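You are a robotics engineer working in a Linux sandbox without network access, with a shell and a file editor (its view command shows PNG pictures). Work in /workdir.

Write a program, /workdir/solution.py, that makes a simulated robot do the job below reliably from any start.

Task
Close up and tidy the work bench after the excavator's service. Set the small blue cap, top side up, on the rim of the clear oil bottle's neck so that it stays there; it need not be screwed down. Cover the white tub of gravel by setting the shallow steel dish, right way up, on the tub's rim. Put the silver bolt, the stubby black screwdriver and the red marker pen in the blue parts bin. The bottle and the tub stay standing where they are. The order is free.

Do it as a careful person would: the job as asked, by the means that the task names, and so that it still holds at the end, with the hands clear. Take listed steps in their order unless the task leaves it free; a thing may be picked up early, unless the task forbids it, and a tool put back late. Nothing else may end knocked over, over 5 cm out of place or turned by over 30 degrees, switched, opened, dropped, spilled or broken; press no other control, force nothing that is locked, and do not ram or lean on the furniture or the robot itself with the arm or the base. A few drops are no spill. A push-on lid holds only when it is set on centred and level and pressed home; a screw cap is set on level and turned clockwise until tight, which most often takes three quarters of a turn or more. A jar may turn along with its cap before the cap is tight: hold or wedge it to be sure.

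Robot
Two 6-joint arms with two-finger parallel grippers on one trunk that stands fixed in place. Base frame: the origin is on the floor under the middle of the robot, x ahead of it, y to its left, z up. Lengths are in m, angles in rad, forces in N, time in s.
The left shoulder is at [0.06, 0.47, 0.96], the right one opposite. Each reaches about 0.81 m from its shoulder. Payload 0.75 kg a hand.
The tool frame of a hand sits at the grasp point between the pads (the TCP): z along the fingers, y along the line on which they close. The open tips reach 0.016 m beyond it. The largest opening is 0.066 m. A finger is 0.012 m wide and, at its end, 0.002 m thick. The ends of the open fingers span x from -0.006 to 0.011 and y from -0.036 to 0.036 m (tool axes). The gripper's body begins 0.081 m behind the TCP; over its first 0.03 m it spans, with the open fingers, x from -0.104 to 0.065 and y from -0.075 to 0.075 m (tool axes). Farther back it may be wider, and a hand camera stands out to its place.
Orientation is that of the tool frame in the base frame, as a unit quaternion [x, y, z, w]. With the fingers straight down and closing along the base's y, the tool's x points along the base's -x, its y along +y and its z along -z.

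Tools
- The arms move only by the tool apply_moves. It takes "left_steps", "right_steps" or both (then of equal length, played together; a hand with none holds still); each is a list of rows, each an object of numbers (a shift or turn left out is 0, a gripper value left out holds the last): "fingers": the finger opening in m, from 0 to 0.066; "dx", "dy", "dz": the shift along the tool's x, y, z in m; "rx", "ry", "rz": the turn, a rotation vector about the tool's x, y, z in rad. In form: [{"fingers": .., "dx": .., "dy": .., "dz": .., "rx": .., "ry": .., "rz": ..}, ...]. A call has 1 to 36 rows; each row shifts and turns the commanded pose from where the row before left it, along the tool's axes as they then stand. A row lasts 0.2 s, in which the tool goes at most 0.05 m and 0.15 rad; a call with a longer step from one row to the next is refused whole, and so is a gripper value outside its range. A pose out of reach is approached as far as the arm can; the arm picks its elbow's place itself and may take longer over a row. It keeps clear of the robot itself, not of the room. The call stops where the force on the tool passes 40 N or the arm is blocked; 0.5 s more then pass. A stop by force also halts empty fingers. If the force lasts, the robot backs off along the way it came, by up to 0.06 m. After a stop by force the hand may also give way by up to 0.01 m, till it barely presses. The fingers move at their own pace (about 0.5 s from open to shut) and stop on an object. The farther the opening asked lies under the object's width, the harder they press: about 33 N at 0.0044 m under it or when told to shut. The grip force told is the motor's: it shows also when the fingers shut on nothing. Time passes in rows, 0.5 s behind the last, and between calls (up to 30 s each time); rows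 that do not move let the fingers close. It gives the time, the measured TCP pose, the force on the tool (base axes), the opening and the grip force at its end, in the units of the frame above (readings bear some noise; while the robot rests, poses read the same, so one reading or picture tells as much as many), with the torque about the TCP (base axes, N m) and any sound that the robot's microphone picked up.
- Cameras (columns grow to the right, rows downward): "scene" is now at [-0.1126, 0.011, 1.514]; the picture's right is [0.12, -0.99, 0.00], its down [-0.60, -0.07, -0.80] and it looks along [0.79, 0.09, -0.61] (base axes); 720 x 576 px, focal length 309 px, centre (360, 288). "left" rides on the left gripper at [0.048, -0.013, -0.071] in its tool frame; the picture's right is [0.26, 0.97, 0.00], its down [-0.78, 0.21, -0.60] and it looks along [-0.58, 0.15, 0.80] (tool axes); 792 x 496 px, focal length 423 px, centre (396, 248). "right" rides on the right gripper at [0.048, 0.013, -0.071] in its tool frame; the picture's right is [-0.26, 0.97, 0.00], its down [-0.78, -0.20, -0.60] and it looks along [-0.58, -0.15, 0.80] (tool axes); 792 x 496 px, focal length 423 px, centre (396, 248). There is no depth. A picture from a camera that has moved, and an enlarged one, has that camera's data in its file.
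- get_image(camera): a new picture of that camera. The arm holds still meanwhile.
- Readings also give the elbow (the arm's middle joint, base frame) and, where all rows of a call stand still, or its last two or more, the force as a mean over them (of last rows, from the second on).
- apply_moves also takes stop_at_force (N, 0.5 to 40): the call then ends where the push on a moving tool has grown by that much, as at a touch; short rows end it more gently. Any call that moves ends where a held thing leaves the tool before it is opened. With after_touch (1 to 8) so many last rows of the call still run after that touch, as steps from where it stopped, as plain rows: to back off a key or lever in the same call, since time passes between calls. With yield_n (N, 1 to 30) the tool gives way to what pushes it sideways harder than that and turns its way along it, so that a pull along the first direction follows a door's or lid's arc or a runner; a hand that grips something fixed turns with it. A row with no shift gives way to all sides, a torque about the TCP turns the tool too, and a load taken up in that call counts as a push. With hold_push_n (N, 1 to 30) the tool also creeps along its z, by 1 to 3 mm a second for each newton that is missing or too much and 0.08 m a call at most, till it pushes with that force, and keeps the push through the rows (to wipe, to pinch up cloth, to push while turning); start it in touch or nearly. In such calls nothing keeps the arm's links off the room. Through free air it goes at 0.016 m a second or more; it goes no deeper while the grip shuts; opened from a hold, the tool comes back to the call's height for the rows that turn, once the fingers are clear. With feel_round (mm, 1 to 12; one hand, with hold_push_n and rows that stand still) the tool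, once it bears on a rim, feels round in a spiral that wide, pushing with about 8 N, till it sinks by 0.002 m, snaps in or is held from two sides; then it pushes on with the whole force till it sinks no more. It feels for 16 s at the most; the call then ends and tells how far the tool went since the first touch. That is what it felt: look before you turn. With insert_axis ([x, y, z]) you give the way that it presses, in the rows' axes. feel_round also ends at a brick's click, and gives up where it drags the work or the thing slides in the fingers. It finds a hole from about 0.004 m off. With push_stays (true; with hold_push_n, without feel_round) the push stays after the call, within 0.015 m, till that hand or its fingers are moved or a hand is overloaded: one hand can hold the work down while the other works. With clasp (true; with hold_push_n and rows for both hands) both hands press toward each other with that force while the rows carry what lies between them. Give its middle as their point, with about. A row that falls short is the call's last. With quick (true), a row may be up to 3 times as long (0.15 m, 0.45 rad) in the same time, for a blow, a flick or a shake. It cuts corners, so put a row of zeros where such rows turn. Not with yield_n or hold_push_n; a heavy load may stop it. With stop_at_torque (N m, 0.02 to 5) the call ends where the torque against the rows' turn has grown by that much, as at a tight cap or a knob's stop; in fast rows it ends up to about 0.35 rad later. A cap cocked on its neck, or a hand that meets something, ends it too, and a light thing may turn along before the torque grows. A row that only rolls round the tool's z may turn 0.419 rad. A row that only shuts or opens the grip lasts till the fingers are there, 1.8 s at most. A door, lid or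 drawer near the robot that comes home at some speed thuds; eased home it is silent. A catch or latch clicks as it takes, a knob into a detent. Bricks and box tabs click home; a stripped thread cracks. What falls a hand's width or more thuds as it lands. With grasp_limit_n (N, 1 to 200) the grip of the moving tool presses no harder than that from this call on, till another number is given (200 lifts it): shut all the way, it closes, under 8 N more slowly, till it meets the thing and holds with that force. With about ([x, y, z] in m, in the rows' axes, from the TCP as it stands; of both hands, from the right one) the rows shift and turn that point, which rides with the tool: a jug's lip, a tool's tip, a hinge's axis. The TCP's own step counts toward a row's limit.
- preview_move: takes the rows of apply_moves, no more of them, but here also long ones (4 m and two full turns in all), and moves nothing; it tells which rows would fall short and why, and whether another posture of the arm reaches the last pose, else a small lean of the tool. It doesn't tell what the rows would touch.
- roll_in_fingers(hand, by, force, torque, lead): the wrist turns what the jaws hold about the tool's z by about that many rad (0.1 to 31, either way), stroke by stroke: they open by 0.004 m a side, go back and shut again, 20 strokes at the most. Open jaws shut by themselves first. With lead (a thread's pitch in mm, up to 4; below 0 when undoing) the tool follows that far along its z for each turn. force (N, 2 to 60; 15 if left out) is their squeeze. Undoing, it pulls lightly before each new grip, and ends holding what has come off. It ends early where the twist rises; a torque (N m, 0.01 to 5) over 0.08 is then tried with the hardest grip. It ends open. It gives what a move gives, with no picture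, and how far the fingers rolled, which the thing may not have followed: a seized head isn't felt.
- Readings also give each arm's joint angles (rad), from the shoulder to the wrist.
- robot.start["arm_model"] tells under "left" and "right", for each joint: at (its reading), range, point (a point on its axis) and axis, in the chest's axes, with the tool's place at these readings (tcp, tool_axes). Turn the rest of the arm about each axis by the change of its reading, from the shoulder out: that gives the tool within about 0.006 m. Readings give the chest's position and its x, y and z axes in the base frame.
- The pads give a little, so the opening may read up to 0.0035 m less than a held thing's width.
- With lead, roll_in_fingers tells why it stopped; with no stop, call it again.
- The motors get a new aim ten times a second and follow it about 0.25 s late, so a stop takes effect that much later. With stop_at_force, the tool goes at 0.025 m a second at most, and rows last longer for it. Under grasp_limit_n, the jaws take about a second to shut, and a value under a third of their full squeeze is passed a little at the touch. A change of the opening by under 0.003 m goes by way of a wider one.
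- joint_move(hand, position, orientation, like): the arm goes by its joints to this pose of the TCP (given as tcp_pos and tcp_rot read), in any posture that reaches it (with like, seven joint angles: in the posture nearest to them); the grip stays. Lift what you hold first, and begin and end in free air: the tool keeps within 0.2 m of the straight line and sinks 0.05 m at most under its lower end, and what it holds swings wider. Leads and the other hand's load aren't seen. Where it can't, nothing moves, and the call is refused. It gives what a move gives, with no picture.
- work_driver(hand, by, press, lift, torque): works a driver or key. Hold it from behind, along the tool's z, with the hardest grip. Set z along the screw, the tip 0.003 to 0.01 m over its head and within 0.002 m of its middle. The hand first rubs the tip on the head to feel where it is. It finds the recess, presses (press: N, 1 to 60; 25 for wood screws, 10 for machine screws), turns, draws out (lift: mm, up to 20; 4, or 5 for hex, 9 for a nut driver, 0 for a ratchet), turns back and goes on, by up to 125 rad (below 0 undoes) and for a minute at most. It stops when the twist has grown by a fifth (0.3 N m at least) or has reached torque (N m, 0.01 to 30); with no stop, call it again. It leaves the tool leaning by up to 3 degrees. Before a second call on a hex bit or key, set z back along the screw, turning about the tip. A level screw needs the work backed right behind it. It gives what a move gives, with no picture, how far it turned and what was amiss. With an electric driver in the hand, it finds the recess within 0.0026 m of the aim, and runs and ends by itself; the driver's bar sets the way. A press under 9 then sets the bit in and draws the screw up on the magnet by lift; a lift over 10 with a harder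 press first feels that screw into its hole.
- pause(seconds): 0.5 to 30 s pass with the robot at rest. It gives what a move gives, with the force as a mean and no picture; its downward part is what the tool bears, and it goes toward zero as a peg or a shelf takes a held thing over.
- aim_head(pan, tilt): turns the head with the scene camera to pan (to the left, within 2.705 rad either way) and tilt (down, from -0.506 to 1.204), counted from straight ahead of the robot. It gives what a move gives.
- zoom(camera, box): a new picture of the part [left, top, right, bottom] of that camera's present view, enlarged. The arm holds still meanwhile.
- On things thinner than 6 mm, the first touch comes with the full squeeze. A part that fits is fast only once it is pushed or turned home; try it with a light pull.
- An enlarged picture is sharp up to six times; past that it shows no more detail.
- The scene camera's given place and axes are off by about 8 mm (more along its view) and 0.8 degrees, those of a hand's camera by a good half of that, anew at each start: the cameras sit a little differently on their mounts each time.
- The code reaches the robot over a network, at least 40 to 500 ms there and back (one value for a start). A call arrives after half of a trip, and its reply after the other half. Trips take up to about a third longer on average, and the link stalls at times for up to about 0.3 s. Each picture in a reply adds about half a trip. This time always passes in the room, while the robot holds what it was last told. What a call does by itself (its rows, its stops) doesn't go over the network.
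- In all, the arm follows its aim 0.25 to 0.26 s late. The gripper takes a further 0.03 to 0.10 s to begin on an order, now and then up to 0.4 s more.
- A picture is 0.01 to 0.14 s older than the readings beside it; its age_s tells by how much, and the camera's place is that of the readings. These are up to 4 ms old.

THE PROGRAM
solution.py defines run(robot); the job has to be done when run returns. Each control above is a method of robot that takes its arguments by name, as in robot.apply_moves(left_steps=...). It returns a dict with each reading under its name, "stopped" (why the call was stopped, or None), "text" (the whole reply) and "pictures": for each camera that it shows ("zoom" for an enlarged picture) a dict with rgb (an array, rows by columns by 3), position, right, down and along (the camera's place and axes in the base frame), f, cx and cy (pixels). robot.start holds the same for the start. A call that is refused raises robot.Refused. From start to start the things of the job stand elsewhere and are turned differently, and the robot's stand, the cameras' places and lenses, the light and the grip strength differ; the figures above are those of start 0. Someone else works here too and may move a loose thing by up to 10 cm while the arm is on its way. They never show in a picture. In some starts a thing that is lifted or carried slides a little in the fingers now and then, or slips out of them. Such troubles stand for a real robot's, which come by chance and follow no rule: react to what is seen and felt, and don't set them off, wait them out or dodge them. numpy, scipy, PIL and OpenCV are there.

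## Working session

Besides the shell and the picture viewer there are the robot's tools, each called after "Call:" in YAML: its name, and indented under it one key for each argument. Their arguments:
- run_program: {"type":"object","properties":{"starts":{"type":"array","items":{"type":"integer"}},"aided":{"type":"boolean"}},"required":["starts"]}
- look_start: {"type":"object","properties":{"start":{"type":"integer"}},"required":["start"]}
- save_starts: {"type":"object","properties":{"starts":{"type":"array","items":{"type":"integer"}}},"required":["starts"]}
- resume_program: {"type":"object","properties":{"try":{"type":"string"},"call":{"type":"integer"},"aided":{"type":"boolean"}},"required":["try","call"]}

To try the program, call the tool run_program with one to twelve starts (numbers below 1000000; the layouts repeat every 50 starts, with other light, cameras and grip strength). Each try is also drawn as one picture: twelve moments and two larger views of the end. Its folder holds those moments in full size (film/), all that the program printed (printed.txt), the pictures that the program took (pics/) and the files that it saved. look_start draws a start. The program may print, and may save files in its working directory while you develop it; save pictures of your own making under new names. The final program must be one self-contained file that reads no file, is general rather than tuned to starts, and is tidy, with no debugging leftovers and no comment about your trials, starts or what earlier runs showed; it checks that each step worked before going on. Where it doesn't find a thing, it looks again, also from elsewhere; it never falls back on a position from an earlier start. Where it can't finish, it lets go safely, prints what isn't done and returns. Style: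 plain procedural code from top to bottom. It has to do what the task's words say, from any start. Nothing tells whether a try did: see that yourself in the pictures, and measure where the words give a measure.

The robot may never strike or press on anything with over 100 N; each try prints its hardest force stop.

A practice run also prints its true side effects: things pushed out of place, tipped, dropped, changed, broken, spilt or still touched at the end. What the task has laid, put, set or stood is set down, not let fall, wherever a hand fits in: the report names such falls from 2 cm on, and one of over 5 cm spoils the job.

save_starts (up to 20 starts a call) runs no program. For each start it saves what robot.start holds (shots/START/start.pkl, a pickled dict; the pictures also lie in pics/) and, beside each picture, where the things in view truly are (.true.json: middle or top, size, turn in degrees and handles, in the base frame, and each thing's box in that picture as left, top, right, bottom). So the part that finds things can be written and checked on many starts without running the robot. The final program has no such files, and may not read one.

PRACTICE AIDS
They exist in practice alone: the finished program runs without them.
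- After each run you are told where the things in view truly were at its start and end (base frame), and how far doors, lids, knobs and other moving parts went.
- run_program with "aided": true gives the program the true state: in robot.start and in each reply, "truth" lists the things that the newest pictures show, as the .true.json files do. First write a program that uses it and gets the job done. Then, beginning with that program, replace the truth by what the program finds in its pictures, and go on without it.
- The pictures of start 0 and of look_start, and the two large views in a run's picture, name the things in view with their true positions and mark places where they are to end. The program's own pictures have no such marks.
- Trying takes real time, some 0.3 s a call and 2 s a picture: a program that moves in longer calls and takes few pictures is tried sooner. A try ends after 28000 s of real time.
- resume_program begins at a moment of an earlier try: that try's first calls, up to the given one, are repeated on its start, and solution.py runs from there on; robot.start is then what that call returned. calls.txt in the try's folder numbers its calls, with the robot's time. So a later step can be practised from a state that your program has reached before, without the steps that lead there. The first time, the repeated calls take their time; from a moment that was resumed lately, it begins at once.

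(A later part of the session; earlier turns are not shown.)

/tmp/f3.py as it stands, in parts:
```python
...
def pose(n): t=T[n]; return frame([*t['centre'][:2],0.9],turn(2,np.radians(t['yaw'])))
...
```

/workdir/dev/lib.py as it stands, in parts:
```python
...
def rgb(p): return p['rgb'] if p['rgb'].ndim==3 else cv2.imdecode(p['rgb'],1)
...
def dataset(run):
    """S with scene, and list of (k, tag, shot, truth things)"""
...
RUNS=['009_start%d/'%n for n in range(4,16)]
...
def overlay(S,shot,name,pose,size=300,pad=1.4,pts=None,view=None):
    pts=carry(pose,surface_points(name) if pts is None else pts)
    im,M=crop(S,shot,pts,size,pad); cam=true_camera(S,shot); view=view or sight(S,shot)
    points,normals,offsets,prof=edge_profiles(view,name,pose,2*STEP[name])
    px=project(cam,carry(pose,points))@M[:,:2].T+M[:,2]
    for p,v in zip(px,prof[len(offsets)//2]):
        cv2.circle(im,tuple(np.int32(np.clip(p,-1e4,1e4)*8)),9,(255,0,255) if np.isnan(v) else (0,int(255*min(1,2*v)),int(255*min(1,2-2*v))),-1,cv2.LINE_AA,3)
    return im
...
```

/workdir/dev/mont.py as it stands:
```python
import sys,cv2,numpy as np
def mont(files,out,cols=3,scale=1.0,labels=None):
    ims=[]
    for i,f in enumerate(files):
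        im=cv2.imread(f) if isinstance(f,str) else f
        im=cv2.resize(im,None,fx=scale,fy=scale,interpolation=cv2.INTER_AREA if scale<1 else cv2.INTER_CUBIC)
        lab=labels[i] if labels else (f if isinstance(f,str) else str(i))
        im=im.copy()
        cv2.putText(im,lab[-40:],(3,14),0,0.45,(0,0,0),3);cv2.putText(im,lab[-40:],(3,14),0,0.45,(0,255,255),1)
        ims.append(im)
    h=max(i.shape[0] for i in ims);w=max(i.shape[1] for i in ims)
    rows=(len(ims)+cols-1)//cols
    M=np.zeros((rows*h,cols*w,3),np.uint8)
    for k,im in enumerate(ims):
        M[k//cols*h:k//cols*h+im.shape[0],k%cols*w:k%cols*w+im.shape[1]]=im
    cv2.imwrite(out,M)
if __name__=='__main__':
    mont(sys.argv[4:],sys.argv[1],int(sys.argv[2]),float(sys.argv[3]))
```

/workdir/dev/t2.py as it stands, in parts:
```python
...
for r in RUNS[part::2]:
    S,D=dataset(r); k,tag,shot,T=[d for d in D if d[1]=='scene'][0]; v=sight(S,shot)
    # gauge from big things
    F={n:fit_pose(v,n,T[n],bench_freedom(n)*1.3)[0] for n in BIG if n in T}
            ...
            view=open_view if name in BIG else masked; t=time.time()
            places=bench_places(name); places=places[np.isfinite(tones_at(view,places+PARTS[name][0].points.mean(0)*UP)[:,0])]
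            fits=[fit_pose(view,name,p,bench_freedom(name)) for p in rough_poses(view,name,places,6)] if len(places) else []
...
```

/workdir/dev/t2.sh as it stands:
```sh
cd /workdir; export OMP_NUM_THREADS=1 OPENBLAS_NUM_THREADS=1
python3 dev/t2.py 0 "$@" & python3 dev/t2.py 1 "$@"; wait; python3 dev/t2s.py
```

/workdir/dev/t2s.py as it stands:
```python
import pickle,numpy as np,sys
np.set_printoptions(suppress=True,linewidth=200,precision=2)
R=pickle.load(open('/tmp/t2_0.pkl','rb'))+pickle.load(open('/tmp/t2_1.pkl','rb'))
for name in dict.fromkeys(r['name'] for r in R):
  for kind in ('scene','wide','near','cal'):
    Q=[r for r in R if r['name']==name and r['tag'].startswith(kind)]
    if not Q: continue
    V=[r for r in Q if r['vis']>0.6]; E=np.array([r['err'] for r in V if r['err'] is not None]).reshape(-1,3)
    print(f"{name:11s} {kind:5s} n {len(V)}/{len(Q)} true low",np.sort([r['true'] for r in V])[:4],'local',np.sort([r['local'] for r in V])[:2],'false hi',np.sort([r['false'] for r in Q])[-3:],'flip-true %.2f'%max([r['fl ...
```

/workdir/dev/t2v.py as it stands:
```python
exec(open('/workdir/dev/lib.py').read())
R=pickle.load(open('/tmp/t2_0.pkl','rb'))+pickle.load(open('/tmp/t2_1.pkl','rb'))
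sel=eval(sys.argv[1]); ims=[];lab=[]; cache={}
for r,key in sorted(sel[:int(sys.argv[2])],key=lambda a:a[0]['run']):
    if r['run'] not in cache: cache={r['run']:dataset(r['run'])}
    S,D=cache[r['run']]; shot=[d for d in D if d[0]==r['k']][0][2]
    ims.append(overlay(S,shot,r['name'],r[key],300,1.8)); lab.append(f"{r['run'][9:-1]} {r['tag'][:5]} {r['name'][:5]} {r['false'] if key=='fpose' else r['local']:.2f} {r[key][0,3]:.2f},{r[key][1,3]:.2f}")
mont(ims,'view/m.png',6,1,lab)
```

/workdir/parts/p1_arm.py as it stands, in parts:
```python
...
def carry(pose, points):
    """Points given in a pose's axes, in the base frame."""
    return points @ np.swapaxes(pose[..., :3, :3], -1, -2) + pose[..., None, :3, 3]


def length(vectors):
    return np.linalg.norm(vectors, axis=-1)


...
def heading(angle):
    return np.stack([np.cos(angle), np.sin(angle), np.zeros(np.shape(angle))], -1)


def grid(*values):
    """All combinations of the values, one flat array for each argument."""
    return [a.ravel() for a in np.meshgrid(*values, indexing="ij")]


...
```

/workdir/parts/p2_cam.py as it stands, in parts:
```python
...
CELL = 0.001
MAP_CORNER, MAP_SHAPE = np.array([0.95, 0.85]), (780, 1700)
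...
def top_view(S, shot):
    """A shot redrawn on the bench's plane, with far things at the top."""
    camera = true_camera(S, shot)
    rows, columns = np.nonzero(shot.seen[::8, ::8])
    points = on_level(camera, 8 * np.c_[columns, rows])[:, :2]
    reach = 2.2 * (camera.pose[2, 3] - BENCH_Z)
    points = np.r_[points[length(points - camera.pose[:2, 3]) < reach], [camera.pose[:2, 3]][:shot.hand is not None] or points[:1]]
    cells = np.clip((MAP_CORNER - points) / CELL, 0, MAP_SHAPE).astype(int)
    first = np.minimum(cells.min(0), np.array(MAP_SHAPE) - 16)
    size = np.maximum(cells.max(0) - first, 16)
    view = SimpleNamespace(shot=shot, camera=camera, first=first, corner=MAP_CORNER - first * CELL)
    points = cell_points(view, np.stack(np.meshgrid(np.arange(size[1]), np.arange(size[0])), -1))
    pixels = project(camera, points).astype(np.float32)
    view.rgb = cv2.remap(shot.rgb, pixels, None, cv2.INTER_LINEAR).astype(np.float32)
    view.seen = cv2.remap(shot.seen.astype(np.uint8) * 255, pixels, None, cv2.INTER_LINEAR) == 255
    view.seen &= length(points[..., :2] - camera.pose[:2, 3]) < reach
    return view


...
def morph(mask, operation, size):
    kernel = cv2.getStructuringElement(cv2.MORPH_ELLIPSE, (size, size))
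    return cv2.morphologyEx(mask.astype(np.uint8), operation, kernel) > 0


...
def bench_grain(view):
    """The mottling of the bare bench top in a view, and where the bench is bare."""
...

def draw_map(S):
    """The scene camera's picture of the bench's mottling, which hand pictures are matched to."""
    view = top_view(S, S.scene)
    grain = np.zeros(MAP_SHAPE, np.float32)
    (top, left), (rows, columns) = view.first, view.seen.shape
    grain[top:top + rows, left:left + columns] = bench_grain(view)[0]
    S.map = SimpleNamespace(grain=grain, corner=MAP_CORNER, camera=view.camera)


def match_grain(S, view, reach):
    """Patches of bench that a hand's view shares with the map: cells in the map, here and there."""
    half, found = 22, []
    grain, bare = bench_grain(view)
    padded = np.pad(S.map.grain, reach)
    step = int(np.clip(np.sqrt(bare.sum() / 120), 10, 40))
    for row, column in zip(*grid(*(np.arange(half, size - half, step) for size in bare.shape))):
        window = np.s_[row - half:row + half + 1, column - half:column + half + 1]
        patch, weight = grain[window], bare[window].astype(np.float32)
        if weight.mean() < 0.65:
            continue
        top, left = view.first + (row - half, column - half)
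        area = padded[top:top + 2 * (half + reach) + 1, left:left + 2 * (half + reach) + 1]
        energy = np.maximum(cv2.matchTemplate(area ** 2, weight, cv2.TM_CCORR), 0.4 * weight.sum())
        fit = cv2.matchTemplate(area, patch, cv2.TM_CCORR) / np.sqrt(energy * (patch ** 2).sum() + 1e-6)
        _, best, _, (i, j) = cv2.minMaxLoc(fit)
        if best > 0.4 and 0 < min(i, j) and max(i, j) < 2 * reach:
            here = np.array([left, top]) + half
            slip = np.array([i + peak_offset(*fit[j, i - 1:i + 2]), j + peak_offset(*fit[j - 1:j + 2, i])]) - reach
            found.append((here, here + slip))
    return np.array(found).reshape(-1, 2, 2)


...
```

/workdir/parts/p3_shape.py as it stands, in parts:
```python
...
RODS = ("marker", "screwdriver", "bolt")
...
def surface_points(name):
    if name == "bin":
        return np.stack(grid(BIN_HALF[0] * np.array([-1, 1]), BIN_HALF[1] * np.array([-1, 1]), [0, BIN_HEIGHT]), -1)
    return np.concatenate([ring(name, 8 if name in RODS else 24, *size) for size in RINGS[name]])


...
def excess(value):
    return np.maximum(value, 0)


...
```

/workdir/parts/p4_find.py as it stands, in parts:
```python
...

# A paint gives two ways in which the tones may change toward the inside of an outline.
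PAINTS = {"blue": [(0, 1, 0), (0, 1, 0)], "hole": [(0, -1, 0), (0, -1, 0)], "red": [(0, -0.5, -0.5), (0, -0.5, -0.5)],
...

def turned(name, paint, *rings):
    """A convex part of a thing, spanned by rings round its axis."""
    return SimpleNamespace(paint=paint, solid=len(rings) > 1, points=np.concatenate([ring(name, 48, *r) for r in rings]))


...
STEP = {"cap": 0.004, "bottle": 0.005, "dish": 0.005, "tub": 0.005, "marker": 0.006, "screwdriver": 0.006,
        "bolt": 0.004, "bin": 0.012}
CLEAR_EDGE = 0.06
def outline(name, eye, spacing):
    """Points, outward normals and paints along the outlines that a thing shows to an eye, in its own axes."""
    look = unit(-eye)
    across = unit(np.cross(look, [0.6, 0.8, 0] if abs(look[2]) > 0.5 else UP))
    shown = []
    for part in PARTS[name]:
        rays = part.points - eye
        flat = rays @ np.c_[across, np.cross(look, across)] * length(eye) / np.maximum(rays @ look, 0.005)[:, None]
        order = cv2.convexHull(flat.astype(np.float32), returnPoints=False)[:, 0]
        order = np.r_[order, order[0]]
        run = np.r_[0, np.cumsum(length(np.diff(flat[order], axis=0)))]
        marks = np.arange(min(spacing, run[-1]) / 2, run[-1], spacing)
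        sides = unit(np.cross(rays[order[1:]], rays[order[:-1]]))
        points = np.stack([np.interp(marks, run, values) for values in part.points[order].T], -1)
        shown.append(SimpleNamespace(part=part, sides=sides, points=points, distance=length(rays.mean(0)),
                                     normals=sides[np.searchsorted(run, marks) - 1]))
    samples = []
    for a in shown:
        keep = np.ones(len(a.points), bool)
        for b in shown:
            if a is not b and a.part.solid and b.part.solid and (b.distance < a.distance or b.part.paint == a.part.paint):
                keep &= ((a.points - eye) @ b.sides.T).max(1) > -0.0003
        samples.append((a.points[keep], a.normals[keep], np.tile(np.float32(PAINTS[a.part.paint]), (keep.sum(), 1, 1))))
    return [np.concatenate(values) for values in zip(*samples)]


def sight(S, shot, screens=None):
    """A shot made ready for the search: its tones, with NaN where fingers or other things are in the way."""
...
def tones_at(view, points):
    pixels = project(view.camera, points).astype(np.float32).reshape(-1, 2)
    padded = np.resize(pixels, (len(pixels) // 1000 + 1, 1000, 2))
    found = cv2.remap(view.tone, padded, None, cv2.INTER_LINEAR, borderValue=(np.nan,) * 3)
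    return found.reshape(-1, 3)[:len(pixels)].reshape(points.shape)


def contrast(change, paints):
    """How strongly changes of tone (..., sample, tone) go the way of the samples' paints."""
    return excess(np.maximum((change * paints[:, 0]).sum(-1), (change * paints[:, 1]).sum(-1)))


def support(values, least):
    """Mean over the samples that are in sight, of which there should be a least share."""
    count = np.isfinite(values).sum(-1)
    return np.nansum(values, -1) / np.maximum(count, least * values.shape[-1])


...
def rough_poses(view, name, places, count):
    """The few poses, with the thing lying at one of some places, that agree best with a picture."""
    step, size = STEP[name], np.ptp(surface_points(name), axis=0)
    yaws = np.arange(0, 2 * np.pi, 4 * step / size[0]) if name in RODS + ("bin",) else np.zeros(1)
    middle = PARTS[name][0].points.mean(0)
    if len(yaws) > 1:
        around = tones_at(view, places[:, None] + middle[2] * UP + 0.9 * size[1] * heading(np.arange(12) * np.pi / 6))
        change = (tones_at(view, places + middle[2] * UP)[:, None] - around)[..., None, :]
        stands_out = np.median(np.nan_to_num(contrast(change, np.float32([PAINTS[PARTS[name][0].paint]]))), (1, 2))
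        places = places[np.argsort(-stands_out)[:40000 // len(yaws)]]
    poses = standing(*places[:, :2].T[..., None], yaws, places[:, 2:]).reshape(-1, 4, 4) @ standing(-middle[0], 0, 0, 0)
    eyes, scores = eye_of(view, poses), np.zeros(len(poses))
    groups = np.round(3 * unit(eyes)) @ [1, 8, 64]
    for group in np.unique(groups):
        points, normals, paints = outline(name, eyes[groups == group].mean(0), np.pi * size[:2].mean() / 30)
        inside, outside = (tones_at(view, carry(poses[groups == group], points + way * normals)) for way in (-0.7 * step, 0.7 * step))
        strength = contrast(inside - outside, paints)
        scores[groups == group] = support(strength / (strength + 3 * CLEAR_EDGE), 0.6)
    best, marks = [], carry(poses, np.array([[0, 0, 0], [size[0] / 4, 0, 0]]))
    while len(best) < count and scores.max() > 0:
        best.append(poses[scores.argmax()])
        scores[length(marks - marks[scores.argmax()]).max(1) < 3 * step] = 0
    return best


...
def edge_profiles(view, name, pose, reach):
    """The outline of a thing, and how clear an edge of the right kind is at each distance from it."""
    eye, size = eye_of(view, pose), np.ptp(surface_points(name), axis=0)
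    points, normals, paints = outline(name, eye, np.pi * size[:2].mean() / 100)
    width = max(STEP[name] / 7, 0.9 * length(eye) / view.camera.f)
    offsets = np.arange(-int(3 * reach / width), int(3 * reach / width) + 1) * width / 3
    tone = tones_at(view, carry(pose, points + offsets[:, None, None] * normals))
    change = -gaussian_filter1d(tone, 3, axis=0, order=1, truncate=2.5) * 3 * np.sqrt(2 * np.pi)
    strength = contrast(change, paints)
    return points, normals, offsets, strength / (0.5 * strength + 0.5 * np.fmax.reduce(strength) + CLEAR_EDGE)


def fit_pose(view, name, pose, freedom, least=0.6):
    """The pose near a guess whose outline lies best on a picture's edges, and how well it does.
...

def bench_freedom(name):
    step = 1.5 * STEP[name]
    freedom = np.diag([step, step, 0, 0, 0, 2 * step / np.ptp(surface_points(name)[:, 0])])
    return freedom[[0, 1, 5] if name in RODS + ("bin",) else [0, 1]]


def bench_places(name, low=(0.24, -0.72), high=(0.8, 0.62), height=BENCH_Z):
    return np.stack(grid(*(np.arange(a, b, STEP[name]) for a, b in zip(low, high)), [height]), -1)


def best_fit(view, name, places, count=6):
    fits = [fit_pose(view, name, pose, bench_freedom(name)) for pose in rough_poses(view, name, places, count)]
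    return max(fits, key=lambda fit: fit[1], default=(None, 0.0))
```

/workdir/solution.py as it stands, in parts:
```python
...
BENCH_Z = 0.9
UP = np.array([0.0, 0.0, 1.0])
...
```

View /workdir/view/m.png

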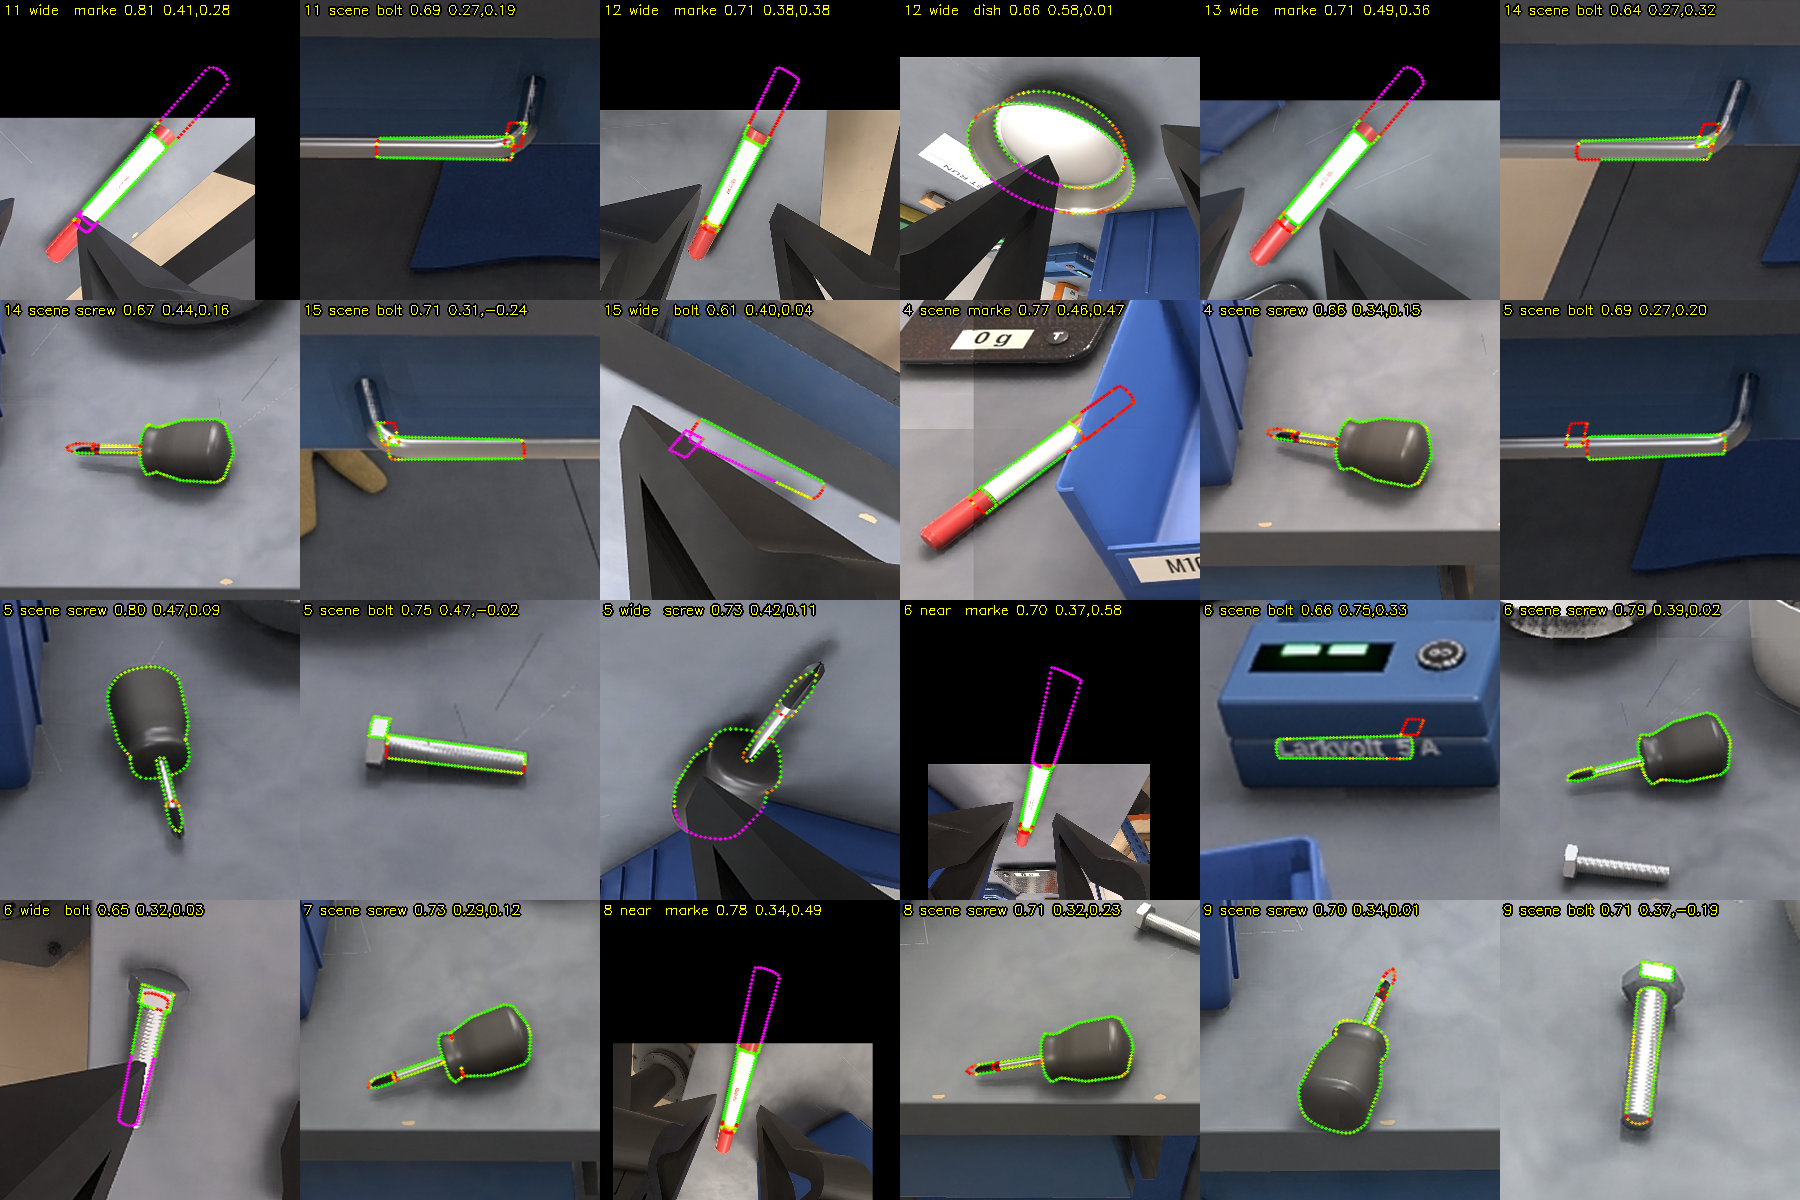

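```bash
cd /workdir; python3 - <<'E'
s=open('parts/p4_find.py').read()
a=s.index('# A paint gives'); b=s.index('def turned')
s=s[:a]+'''# A paint tells how the tones change toward the inside of an outline, and whether the other way counts too.
PAINTS = {"blue": (0, 1, 0, 0), "hole": (0, -1, 0, 0), "red": (0, -0.5, -0.5, 0), "amber": (0, -2, 0, 0),
          "dark": (-1, -2, 0, 0), "bright": (1, 0, 0, 0), "pale": (0.7, -3, 0, 0), "line": (1, 0, 0, 1)}


'''+s[b:]
s=s.replace("(keep.sum(), 1, 1)","(keep.sum(), 1)")
s=s.replace("    return excess(np.maximum((change * paints[:, 0]).sum(-1), (change * paints[:, 1]).sum(-1)))","    along = (change * paints[:, :3]).sum(-1)\n    return along + 2 * paints[:, 3] * excess(-along)")
s=s.replace("support(strength / (strength + 3 * CLEAR_EDGE), 0.6)","support(strength / (np.abs(strength) + 2 * CLEAR_EDGE), 0.6)")
s=s.replace("    strength = contrast(change, paints)\n    return points","    strength = excess(contrast(change, paints))\n    return points")
a=s.index('def bench_freedom'); b=s.index('def best_fit')
s=s[:a]+'''def bench_freedom(name):
    """How a thing that lies on the bench may be off a rough pose; the screwdriver may tip forward."""
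    step = 1.5 * STEP[name]
    freedom = np.diag([step, step, 0, 0, 0.12, 2 * step / np.ptp(surface_points(name)[:, 0])])
    freedom[4, [0, 2]] = -0.002, -0.002
    return freedom[[0, 1] + [5] * (name in RODS + ("bin",)) + [4] * (name == "screwdriver")]


def bench_places(S, name):
    """A grid of places on the bench's top."""
    places = np.stack(grid(np.arange(0.2, 0.8, STEP[name]), np.arange(-0.75, 0.65, STEP[name]), [BENCH_Z]), -1)
    return places[map_value(S.map.bench, places) > 0]


'''+s[b:]
open('parts/p4_find.py','w').write(s)
s=open('parts/p2_cam.py').read()
a=s.index('def draw_map'); b=s.index('def match_grain')
s=s[:a]+'''def on_map(view, values):
    (top, left), (rows, columns) = view.first, values.shape
    whole = np.zeros(MAP_SHAPE, values.dtype)
    whole[top:top + rows, left:left + columns] = values
    return whole


def draw_map(S):
    """From the scene picture: the bench's mottling, which hand pictures are matched to, its extent and what is bare."""
    view = top_view(S, S.scene)
    grain, bare = (on_map(view, values) for values in bench_grain(view))
    labels = cv2.connectedComponents(morph(bare, cv2.MORPH_CLOSE, 11).astype(np.uint8))[1]
    top = labels == np.bincount(labels[bare]).argmax()
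    bench = cv2.fillConvexPoly(np.zeros(MAP_SHAPE, np.uint8), cv2.convexHull(cv2.findNonZero(top.astype(np.uint8))), 1)
    S.map = SimpleNamespace(grain=grain, bare=bare, bench=morph(bench, cv2.MORPH_DILATE, 15), corner=MAP_CORNER, camera=view.camera)


def map_value(values, points):
    rows, columns = np.moveaxis(np.clip((MAP_CORNER - points[..., :2]) / CELL, 0, np.subtract(MAP_SHAPE, 1)).astype(int), -1, 0)
    return values[rows, columns]


'''+s[b:]
s=s.replace('''    points = np.r_[points[length(points - camera.pose[:2, 3]) < reach], [camera.pose[:2, 3]][:shot.hand is not None] or points[:1]]
    cells = np.clip((MAP_CORNER - points) / CELL, 0, MAP_SHAPE).astype(int)
''','''    points = np.clip(points, camera.pose[:2, 3] - reach, camera.pose[:2, 3] + reach)
    cells = np.clip((MAP_CORNER - points) / CELL, 0, MAP_SHAPE).astype(int)
''')
open('parts/p2_cam.py','w').write(s)
s=open('dev/t2.py').read()
s=s.replace("bench_places(name)","bench_places(S,name)").replace("v=sight(S,shot)\n","v=sight(S,shot); draw_map(S)\n")
open('dev/t2.py','w').write(s)
E
cat > dev/v4.py <<'E'
exec(open('/workdir/dev/lib.py').read())
ims=[]
for r in RUNS:
    S,D=dataset(r); draw_map(S); v=top_view(S,S.scene); im=np.stack([on_map(v,v.rgb[...,c]) for c in (2,1,0)],-1)
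    im[S.map.bare,1]+=40; im[~S.map.bench]*=0.4; ims.append(np.clip(im,0,255).astype('u1'))
mont(ims,'view/m.png',3,0.37,RUNS)
E
python3 dev/v4.py; time bash dev/t2.sh 'scene|wide|near'
```

```text
bin         scene n 12/12 true low [0. 0. 0. 0.] local [0.7  0.71] false hi [0.53 0.54 0.57] flip-true 0.00 rank 5 err [1.2 1.2 0.7] 1.9s
bin         wide  n 12/12 true low [0. 0. 0. 0.] local [0.69 0.69] false hi [0.56 0.56 0.64] flip-true 0.00 rank 1 err [3.8 2.6 0.9] 1.6s
tub         scene n 12/12 true low [0.   0.7  0.73 0.74] local [0.71 0.73] false hi [0.34 0.34 0.35] flip-true 0.00 rank 0 err [0.3 0.4 0. ] 0.8s
tub         wide  n 12/12 true low [0.   0.67 0.67 0.73] local [0.67 0.67] false hi [0.37 0.39 0.45] flip-true 0.00 rank 0 err [1.4 0.7 0. ] 0.5s
bottle      scene n 12/12 true low [0.   0.68 0.74 0.74] local [0.68 0.71] false hi [0.31 0.32 0.32] flip-true 0.00 rank 0 err [0.5 0.7 0. ] 1.0s
bottle      wide  n 12/12 true low [0.   0.74 0.74 0.74] local [0.75 0.75] false hi [0.3  0.32 0.35] flip-true 0.00 rank 0 err [0.7 1.  0. ] 0.7s
dish        scene n 12/12 true low [0.   0.6  0.63 0.67] local [0.64 0.66] false hi [0.36 0.36 0.36] flip-true 0.00 rank 0 err [1.4 0.8 0. ] 0.6s
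dish        wide  n 13/13 true low [0.   0.   0.63 0.65] local [0.63 0.64] false hi [0.41 0.41 0.48] flip-true 0.29 rank 0 err [1.3 0.8 0. ] 0.4s
dish        near  n 9/13 true low [0.   0.59 0.59 0.62] local [0.59 0.6 ] false hi [0.38 0.46 0.46] flip-true 0.00 rank 3 err [1.3 0.9 0. ] 0.4s
marker      scene n 12/12 true low [0. 0. 0. 0.] local [0.81 0.83] false hi [0.59 0.59 0.6 ] flip-true 0.00 rank 0 err [4.1 2.3 0.7] 1.0s
marker      wide  n 12/12 true low [0. 0. 0. 0.] local [0.81 0.83] false hi [0.66 0.71 0.81] flip-true 0.00 rank 1 err [4.2 2.1 0.5] 0.6s
marker      near  n 9/12 true low [0. 0. 0. 0.] local [0.81 0.83] false hi [0.64 0.65 0.77] flip-true 0.00 rank 1 err [3.2 1.8 0.6] 0.6s
screwdriver scene n 12/12 true low [0. 0. 0. 0.] local [0.67 0.7 ] false hi [0.47 0.47 0.48] flip-true 0.36 rank 3 err [4.3 2.8 2.8] 1.0s
screwdriver wide  n 12/12 true low [0.   0.   0.72 0.76] local [0.66 0.7 ] false hi [0.46 0.53 0.58] flip-true 0.58 rank 3 err [4.4 1.8 1. ] 0.9s
screwdriver near  n 11/11 true low [0.   0.77 0.78 0.8 ] local [0.72 0.74] false hi [0.46 0.46 0.48] flip-true 0.00 rank 0 err [5.7 1.7 1. ] 0.8s
bolt        scene n 12/12 true low [0.   0.63 0.69 0.71] local [0.63 0.69] false hi [0.5  0.57 0.57] flip-true 0.00 rank 5 err [2.1 2.5 2.2] 0.8s
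bolt        wide  n 20/22 true low [0.   0.   0.   0.59] local [0.59 0.63] false hi [0.55 0.61 0.61] flip-true 0.51 rank 5 err [2.8 2.2 2.2] 0.7s
bolt        near  n 21/22 true low [0.   0.   0.   0.57] local [0.57 0.61] false hi [0.53 0.54 0.59] flip-true 0.45 rank 1 err [2.9 2.5 2.1] 0.7s
cap         scene n 9/12 true low [0.78 0.79 0.8  0.8 ] local [0.78 0.79] false hi [0.4  0.43 0.46] flip-true -0.48 rank 0 err [1.4 0.9 0. ] 0.7s
cap         wide  n 12/12 true low [0.78 0.79 0.81 0.82] local [0.78 0.8 ] false hi [0.25 0.26 0.32] flip-true -0.67 rank 0 err [0.8 0.9 0. ] 0.5s
cap         near  n 12/12 true low [0.75 0.77 0.78 0.79] local [0.75 0.77] false hi [0.25 0.25 0.25] flip-true -0.57 rank 0 err [0.9 0.8 0. ] 0.5s
real	2m19.375s
user	4m0.261s
sys	0m21.706s
```

View /workdir/view/m.png

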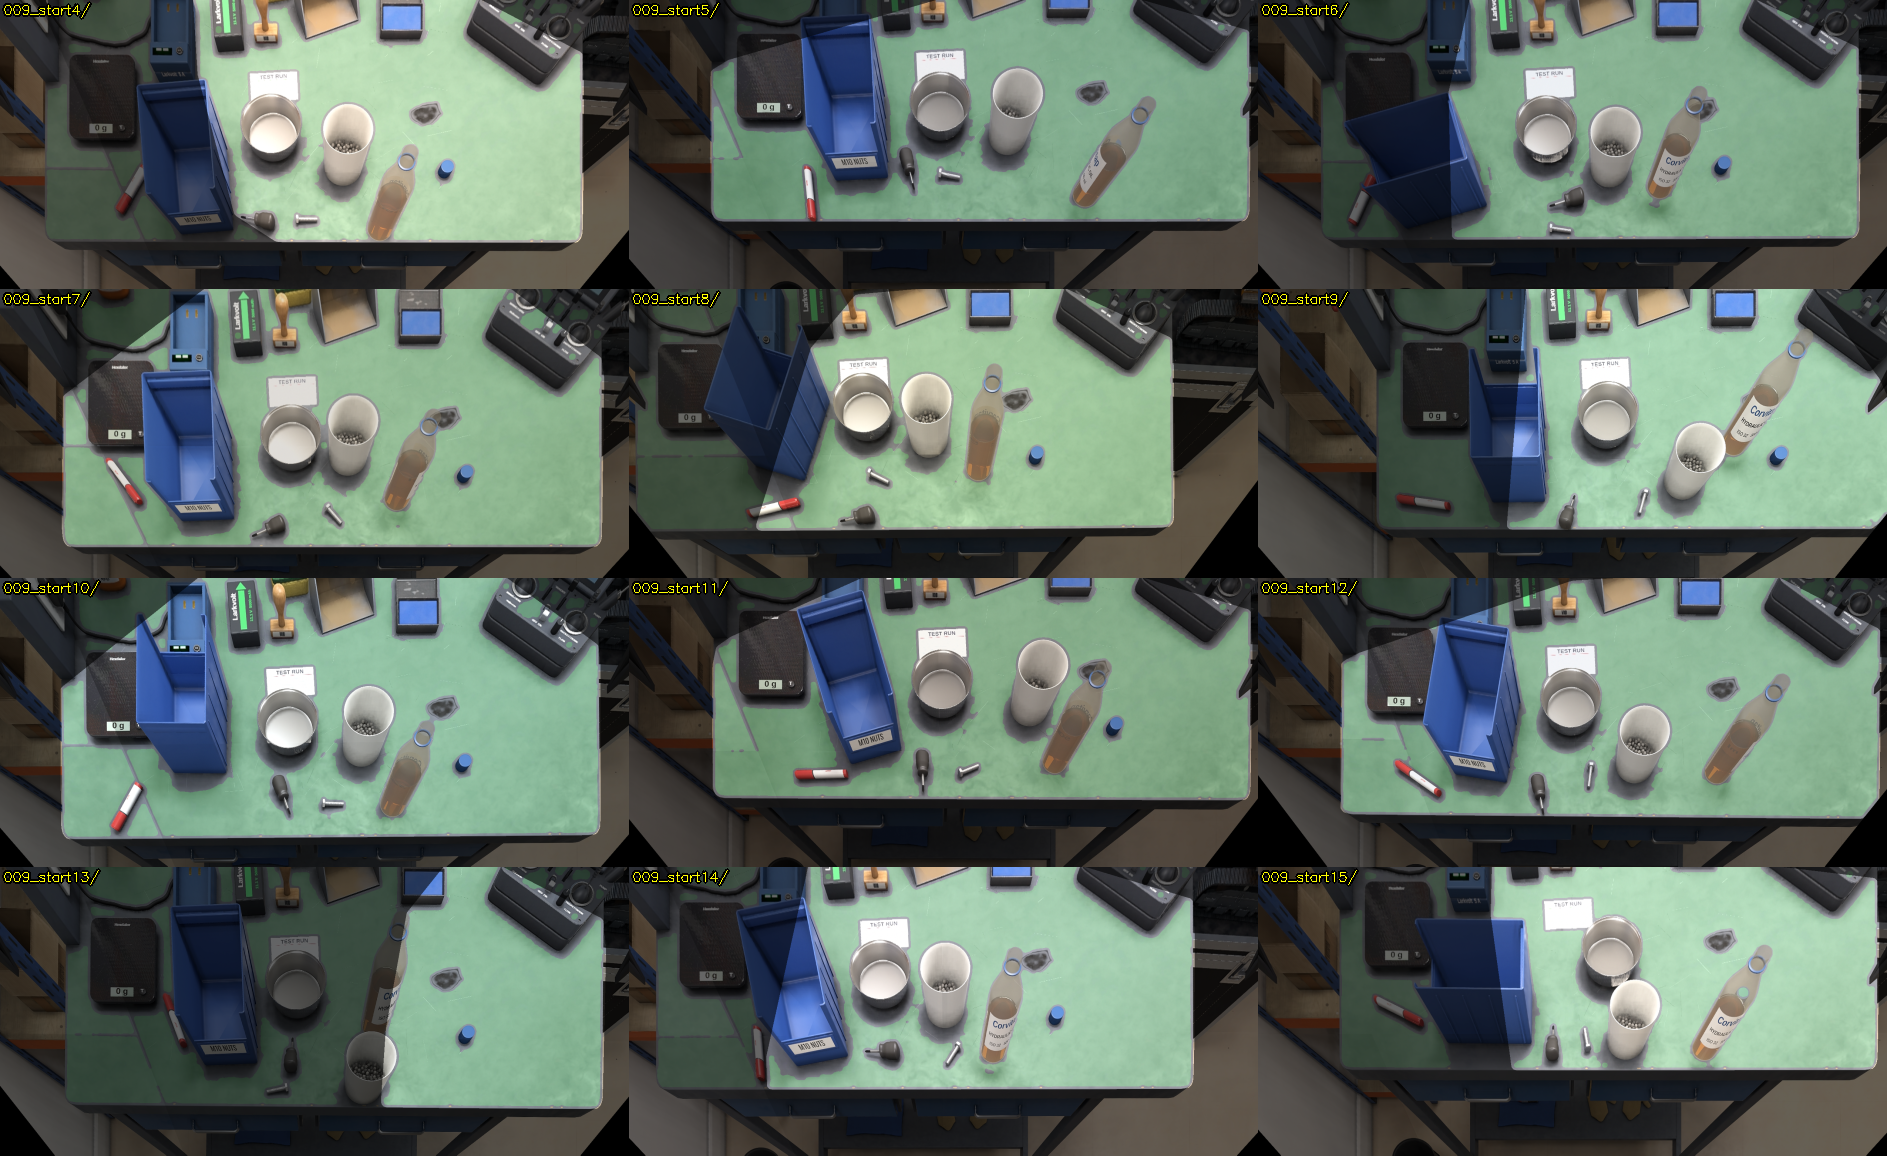

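```bash
cd /workdir; python3 - <<'E'
s=open('parts/p2_cam.py').read()
s=s.replace('''    labels = cv2.connectedComponents(morph(bare, cv2.MORPH_CLOSE, 11).astype(np.uint8))[1]
    top = labels == np.bincount(labels[bare]).argmax()
''','''    labels = cv2.connectedComponents(bare.astype(np.uint8))[1]
    top = bare & (np.bincount(labels.ravel())[labels] > 4000)
''')
open('parts/p2_cam.py','w').write(s)
E
python3 dev/v4.py; time bash dev/t2.sh 'scene|wide|near';  python3 dev/t2v.py "[(r,'P0') for r in R if r['true']<max(r['false'],r['flip'])+0.05 and r['vis']>0.6]" 24
```

```text
bin         scene n 12/12 true low [0.71 0.71 0.73 0.73] local [0.7  0.71] false hi [0.51 0.54 0.57] flip-true -0.02 rank 5 err [1.2 1.2 0.8] 2.0s
bin         wide  n 12/12 true low [0.   0.   0.66 0.69] local [0.69 0.69] false hi [0.55 0.56 0.64] flip-true 0.78 rank 1 err [3.8 2.6 1.5] 2.1s
tub         scene n 12/12 true low [0.7  0.73 0.74 0.74] local [0.71 0.73] false hi [0.34 0.34 0.39] flip-true -0.70 rank 0 err [0.3 0.7 0. ] 1.0s
tub         wide  n 12/12 true low [0.67 0.67 0.73 0.76] local [0.67 0.67] false hi [0.38 0.39 0.45] flip-true -0.67 rank 0 err [1.4 0.9 0. ] 0.6s
bottle      scene n 12/12 true low [0.67 0.68 0.74 0.74] local [0.68 0.71] false hi [0.32 0.32 0.33] flip-true -0.43 rank 0 err [0.5 0.7 0. ] 1.2s
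bottle      wide  n 12/12 true low [0.74 0.74 0.74 0.75] local [0.75 0.75] false hi [0.34 0.35 0.42] flip-true -0.52 rank 0 err [0.7 1.  0. ] 0.9s
dish        scene n 12/12 true low [0.6  0.63 0.67 0.67] local [0.64 0.66] false hi [0.36 0.36 0.41] flip-true -0.27 rank 0 err [1.3 0.8 0. ] 0.8s
dish        wide  n 13/13 true low [0.   0.63 0.63 0.65] local [0.63 0.64] false hi [0.41 0.41 0.48] flip-true 0.29 rank 0 err [1.5 0.8 0. ] 0.5s
dish        near  n 9/13 true low [0.58 0.59 0.59 0.62] local [0.59 0.6 ] false hi [0.38 0.43 0.46] flip-true -0.35 rank 3 err [1.5 1.1 0. ] 0.4s
marker      scene n 12/12 true low [0.8  0.83 0.83 0.83] local [0.81 0.83] false hi [0.61 0.64 0.77] flip-true -0.21 rank 0 err [4.5 2.3 0.9] 1.1s
marker      wide  n 12/12 true low [0.81 0.82 0.83 0.84] local [0.81 0.83] false hi [0.71 0.71 0.81] flip-true -0.26 rank 1 err [4.2 3.2 0.5] 1.1s
marker      near  n 9/12 true low [0.81 0.82 0.84 0.85] local [0.81 0.83] false hi [0.65 0.71 0.77] flip-true -0.13 rank 0 err [4.3 2.6 0.6] 1.1s
screwdriver scene n 12/12 true low [0. 0. 0. 0.] local [0.67 0.7 ] false hi [0.47 0.48 0.5 ] flip-true 0.36 rank 4 err [4.4 2.8 2.8] 1.0s
screwdriver wide  n 12/12 true low [0.   0.72 0.72 0.76] local [0.66 0.7 ] false hi [0.46 0.53 0.58] flip-true 0.58 rank 3 err [4.4 1.8 1. ] 1.1s
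screwdriver near  n 11/11 true low [0.77 0.78 0.78 0.8 ] local [0.72 0.74] false hi [0.46 0.46 0.48] flip-true -0.28 rank 0 err [5.7 1.7 1. ] 1.0s
bolt        scene n 12/12 true low [0.   0.   0.63 0.69] local [0.63 0.69] false hi [0.57 0.58 0.63] flip-true 0.52 rank 5 err [2.7 2.5 3. ] 0.9s
bolt        wide  n 20/22 true low [0.   0.59 0.62 0.66] local [0.59 0.63] false hi [0.55 0.61 0.61] flip-true 0.51 rank 5 err [2.8 2.2 2.5] 0.9s
bolt        near  n 21/22 true low [0.   0.57 0.63 0.64] local [0.57 0.61] false hi [0.53 0.54 0.59] flip-true 0.45 rank 1 err [2.9 2.5 2.5] 0.8s
cap         scene n 9/12 true low [0.78 0.79 0.8  0.8 ] local [0.78 0.79] false hi [0.41 0.43 0.46] flip-true -0.78 rank 0 err [1.4 0.9 0. ] 0.9s
cap         wide  n 12/12 true low [0.78 0.79 0.81 0.82] local [0.78 0.8 ] false hi [0.25 0.26 0.32] flip-true -0.67 rank 0 err [0.8 0.9 0. ] 0.5s
cap         near  n 12/12 true low [0.75 0.77 0.78 0.79] local [0.75 0.77] false hi [0.25 0.25 0.25] flip-true -0.57 rank 0 err [0.9 0.8 0. ] 0.6s
real	2m38.649s
user	4m45.014s
sys	0m16.088s
```

View /workdir/view/m.png

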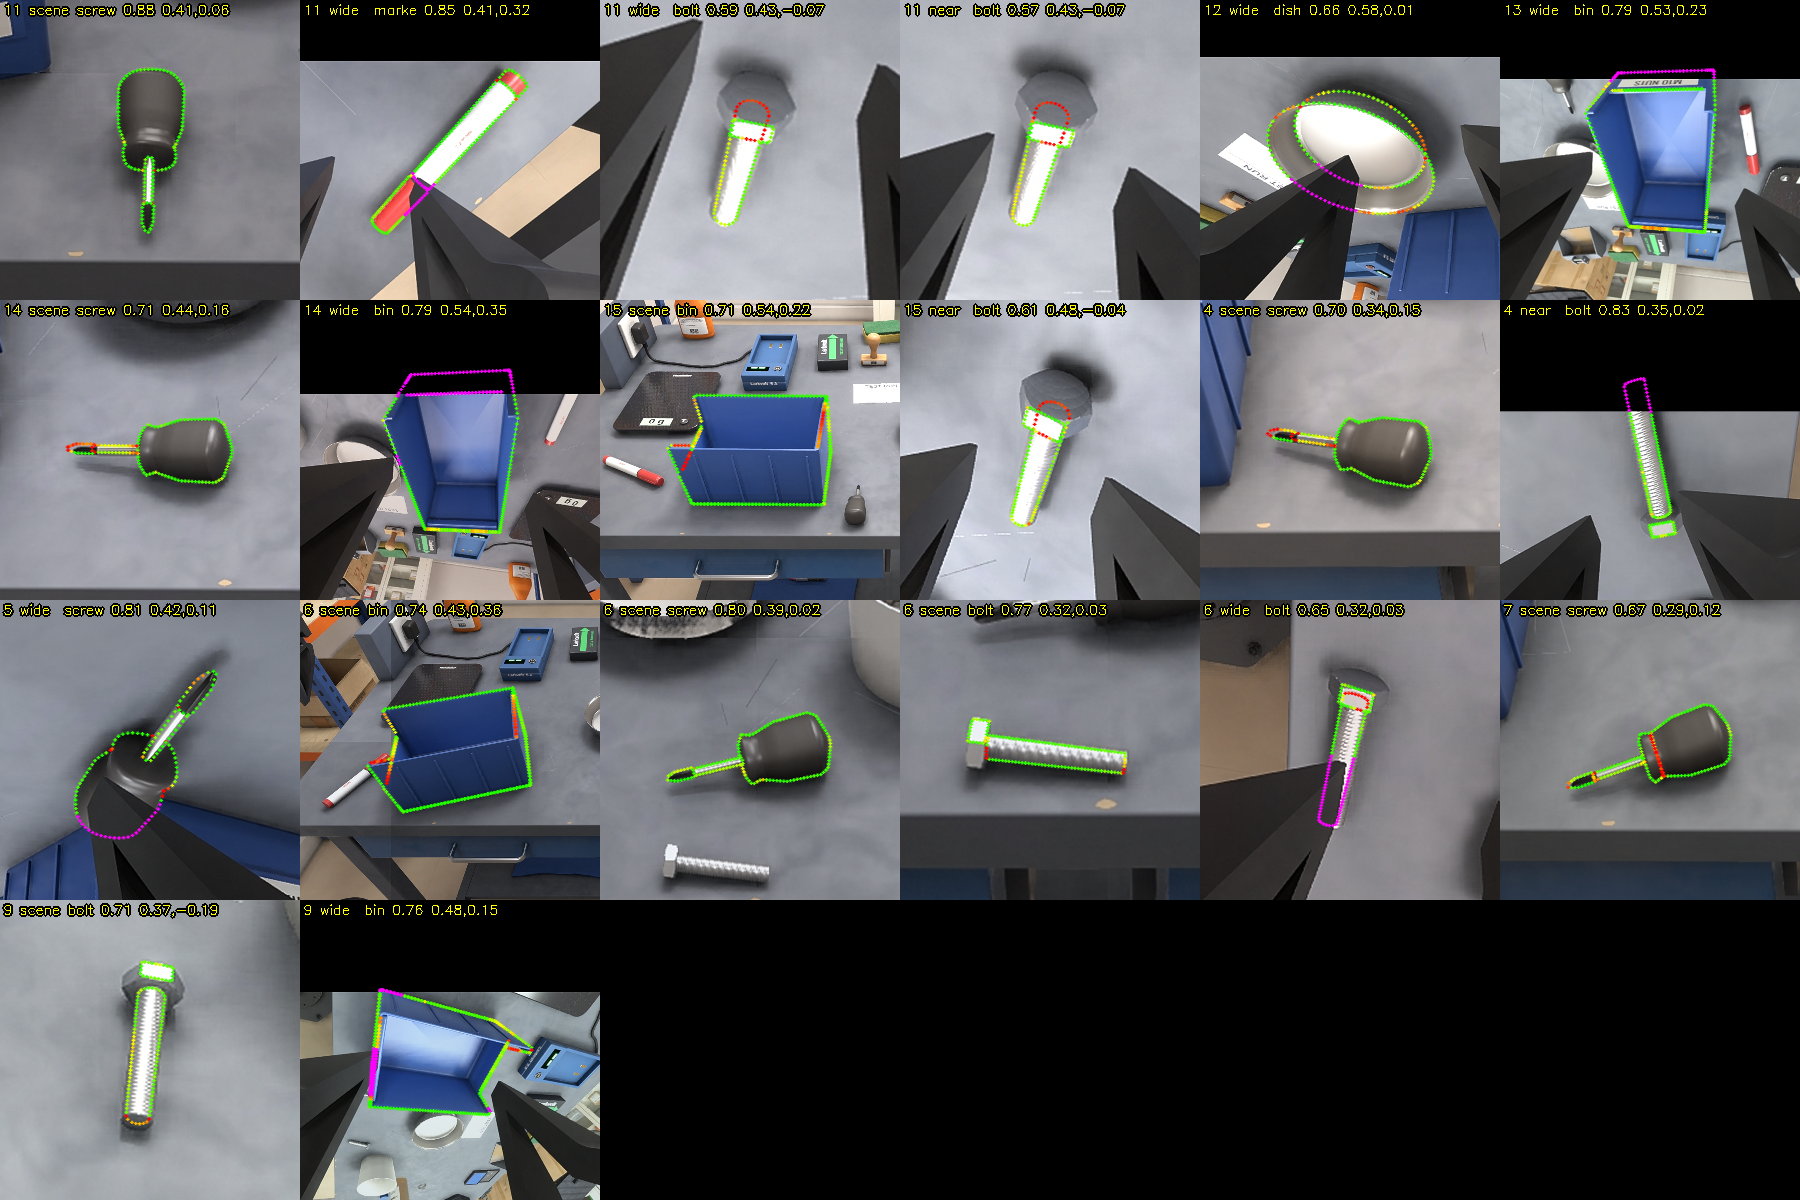

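```bash
cd /workdir; cat > dev/t3.py <<'E'
exec(open('/workdir/dev/lib.py').read())
BIG=('bin','tub','bottle','dish')
for r in RUNS:
    S,D=dataset(r); k,tag,shot,T=[d for d in D if d[1]=='scene'][0]; v=sight(S,shot); draw_map(S)
    F={n:fit_pose(v,n,T[n],bench_freedom(n)*1.3)[0] for n in BIG if n in T}; view=sight(S,shot,F); out=r
    for name in ('screwdriver','bolt','marker','bin'):
        if name=='bin': view=v
        P=fit_pose(view,name,T[name],bench_freedom(name)*1.3)[0]; places=bench_places(S,name); size=np.ptp(surface_points(name),axis=0); middle=PARTS[name][0].points.mean(0)
        around = tones_at(view, places[:, None] + middle[2] * UP + 0.9 * size[1] * heading(np.arange(12) * np.pi / 6))
        c=contrast((tones_at(view, places + middle[2] * UP)[:, None] - around)[..., None, :], np.float32([PAINTS[PARTS[name][0].paint]]))[...,0]
        i=np.argsort(length(places[:,:2]-carry(P,middle[None])[0,:2]))[:2]
        c=np.nan_to_num(c); out+=f' | {name[:5]} {size[1]:.3f}'
        for q in (50,35,20):
            s=np.percentile(c,q,axis=1); out+=' %d'%(s>s[i].max()).sum()
    print(out)
E
python3 dev/t3.py
```

```text
009_start4/ | screw 0.033 438 782 534 | bolt 0.018 419 223 120 | marke 0.018 152 233 424 | bin 0.150 269 503 3595
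009_start5/ | screw 0.033 401 292 14097 | bolt 0.018 293 221 132 | marke 0.018 33 57 63 | bin 0.150 304 3751 3359
009_start6/ | screw 0.033 283 205 15004 | bolt 0.018 95 79 53 | marke 0.018 65 110 227 | bin 0.150 372 3740 3305
009_start7/ | screw 0.033 452 426 724 | bolt 0.018 231 147 65 | marke 0.018 36 27 120 | bin 0.150 569 4568 4162
009_start8/ | screw 0.033 399 846 9888 | bolt 0.018 190 93 37 | marke 0.018 23 29 169 | bin 0.150 623 2983 2952
009_start9/ | screw 0.033 121 259 177 | bolt 0.018 208 125 57 | marke 0.018 88 100 303 | bin 0.150 436 4031 3767
009_start10/ | screw 0.033 657 408 585 | bolt 0.018 211 127 45 | marke 0.018 148 408 2799 | bin 0.150 4718 5088 4466
009_start11/ | screw 0.033 349 317 270 | bolt 0.018 136 96 41 | marke 0.018 45 53 39 | bin 0.150 285 155 3351
009_start12/ | screw 0.033 307 172 117 | bolt 0.018 166 112 42 | marke 0.018 49 41 148 | bin 0.150 956 4064 3716
009_start13/ | screw 0.033 93 72 140 | bolt 0.018 103 81 38 | marke 0.018 681 697 2633 | bin 0.150 313 3766 3840
009_start14/ | screw 0.033 424 451 256 | bolt 0.018 153 79 22 | marke 0.018 45 80 253 | bin 0.150 179 3177 3044
009_start15/ | screw 0.033 102 135 84 | bolt 0.018 170 107 36 | marke 0.018 57 59 137 | bin 0.150 194 1196 2602
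```

```bash
cd /workdir; cat > dev/t3.py <<'E'
exec(open('/workdir/dev/lib.py').read())
BIG=('bin','tub','bottle','dish'); ims=[];lab=[]
for r in (RUNS[0],RUNS[2],RUNS[5]):
    S,D=dataset(r); k,tag,shot,T=[d for d in D if d[1]=='scene'][0]; v=sight(S,shot); draw_map(S)
    F={n:fit_pose(v,n,T[n],bench_freedom(n)*1.3)[0] for n in BIG if n in T}; view=sight(S,shot,F); out=r
    for name in ('screwdriver','bolt'):
        for P in rough_poses(view,name,bench_places(S,name),6): ims.append(overlay(S,shot,name,P,220,1.8,view=view)); lab.append(r)
mont(ims,'view/m.png',6,1,lab)
E
python3 dev/t3.py
```

```text
(no output)
```

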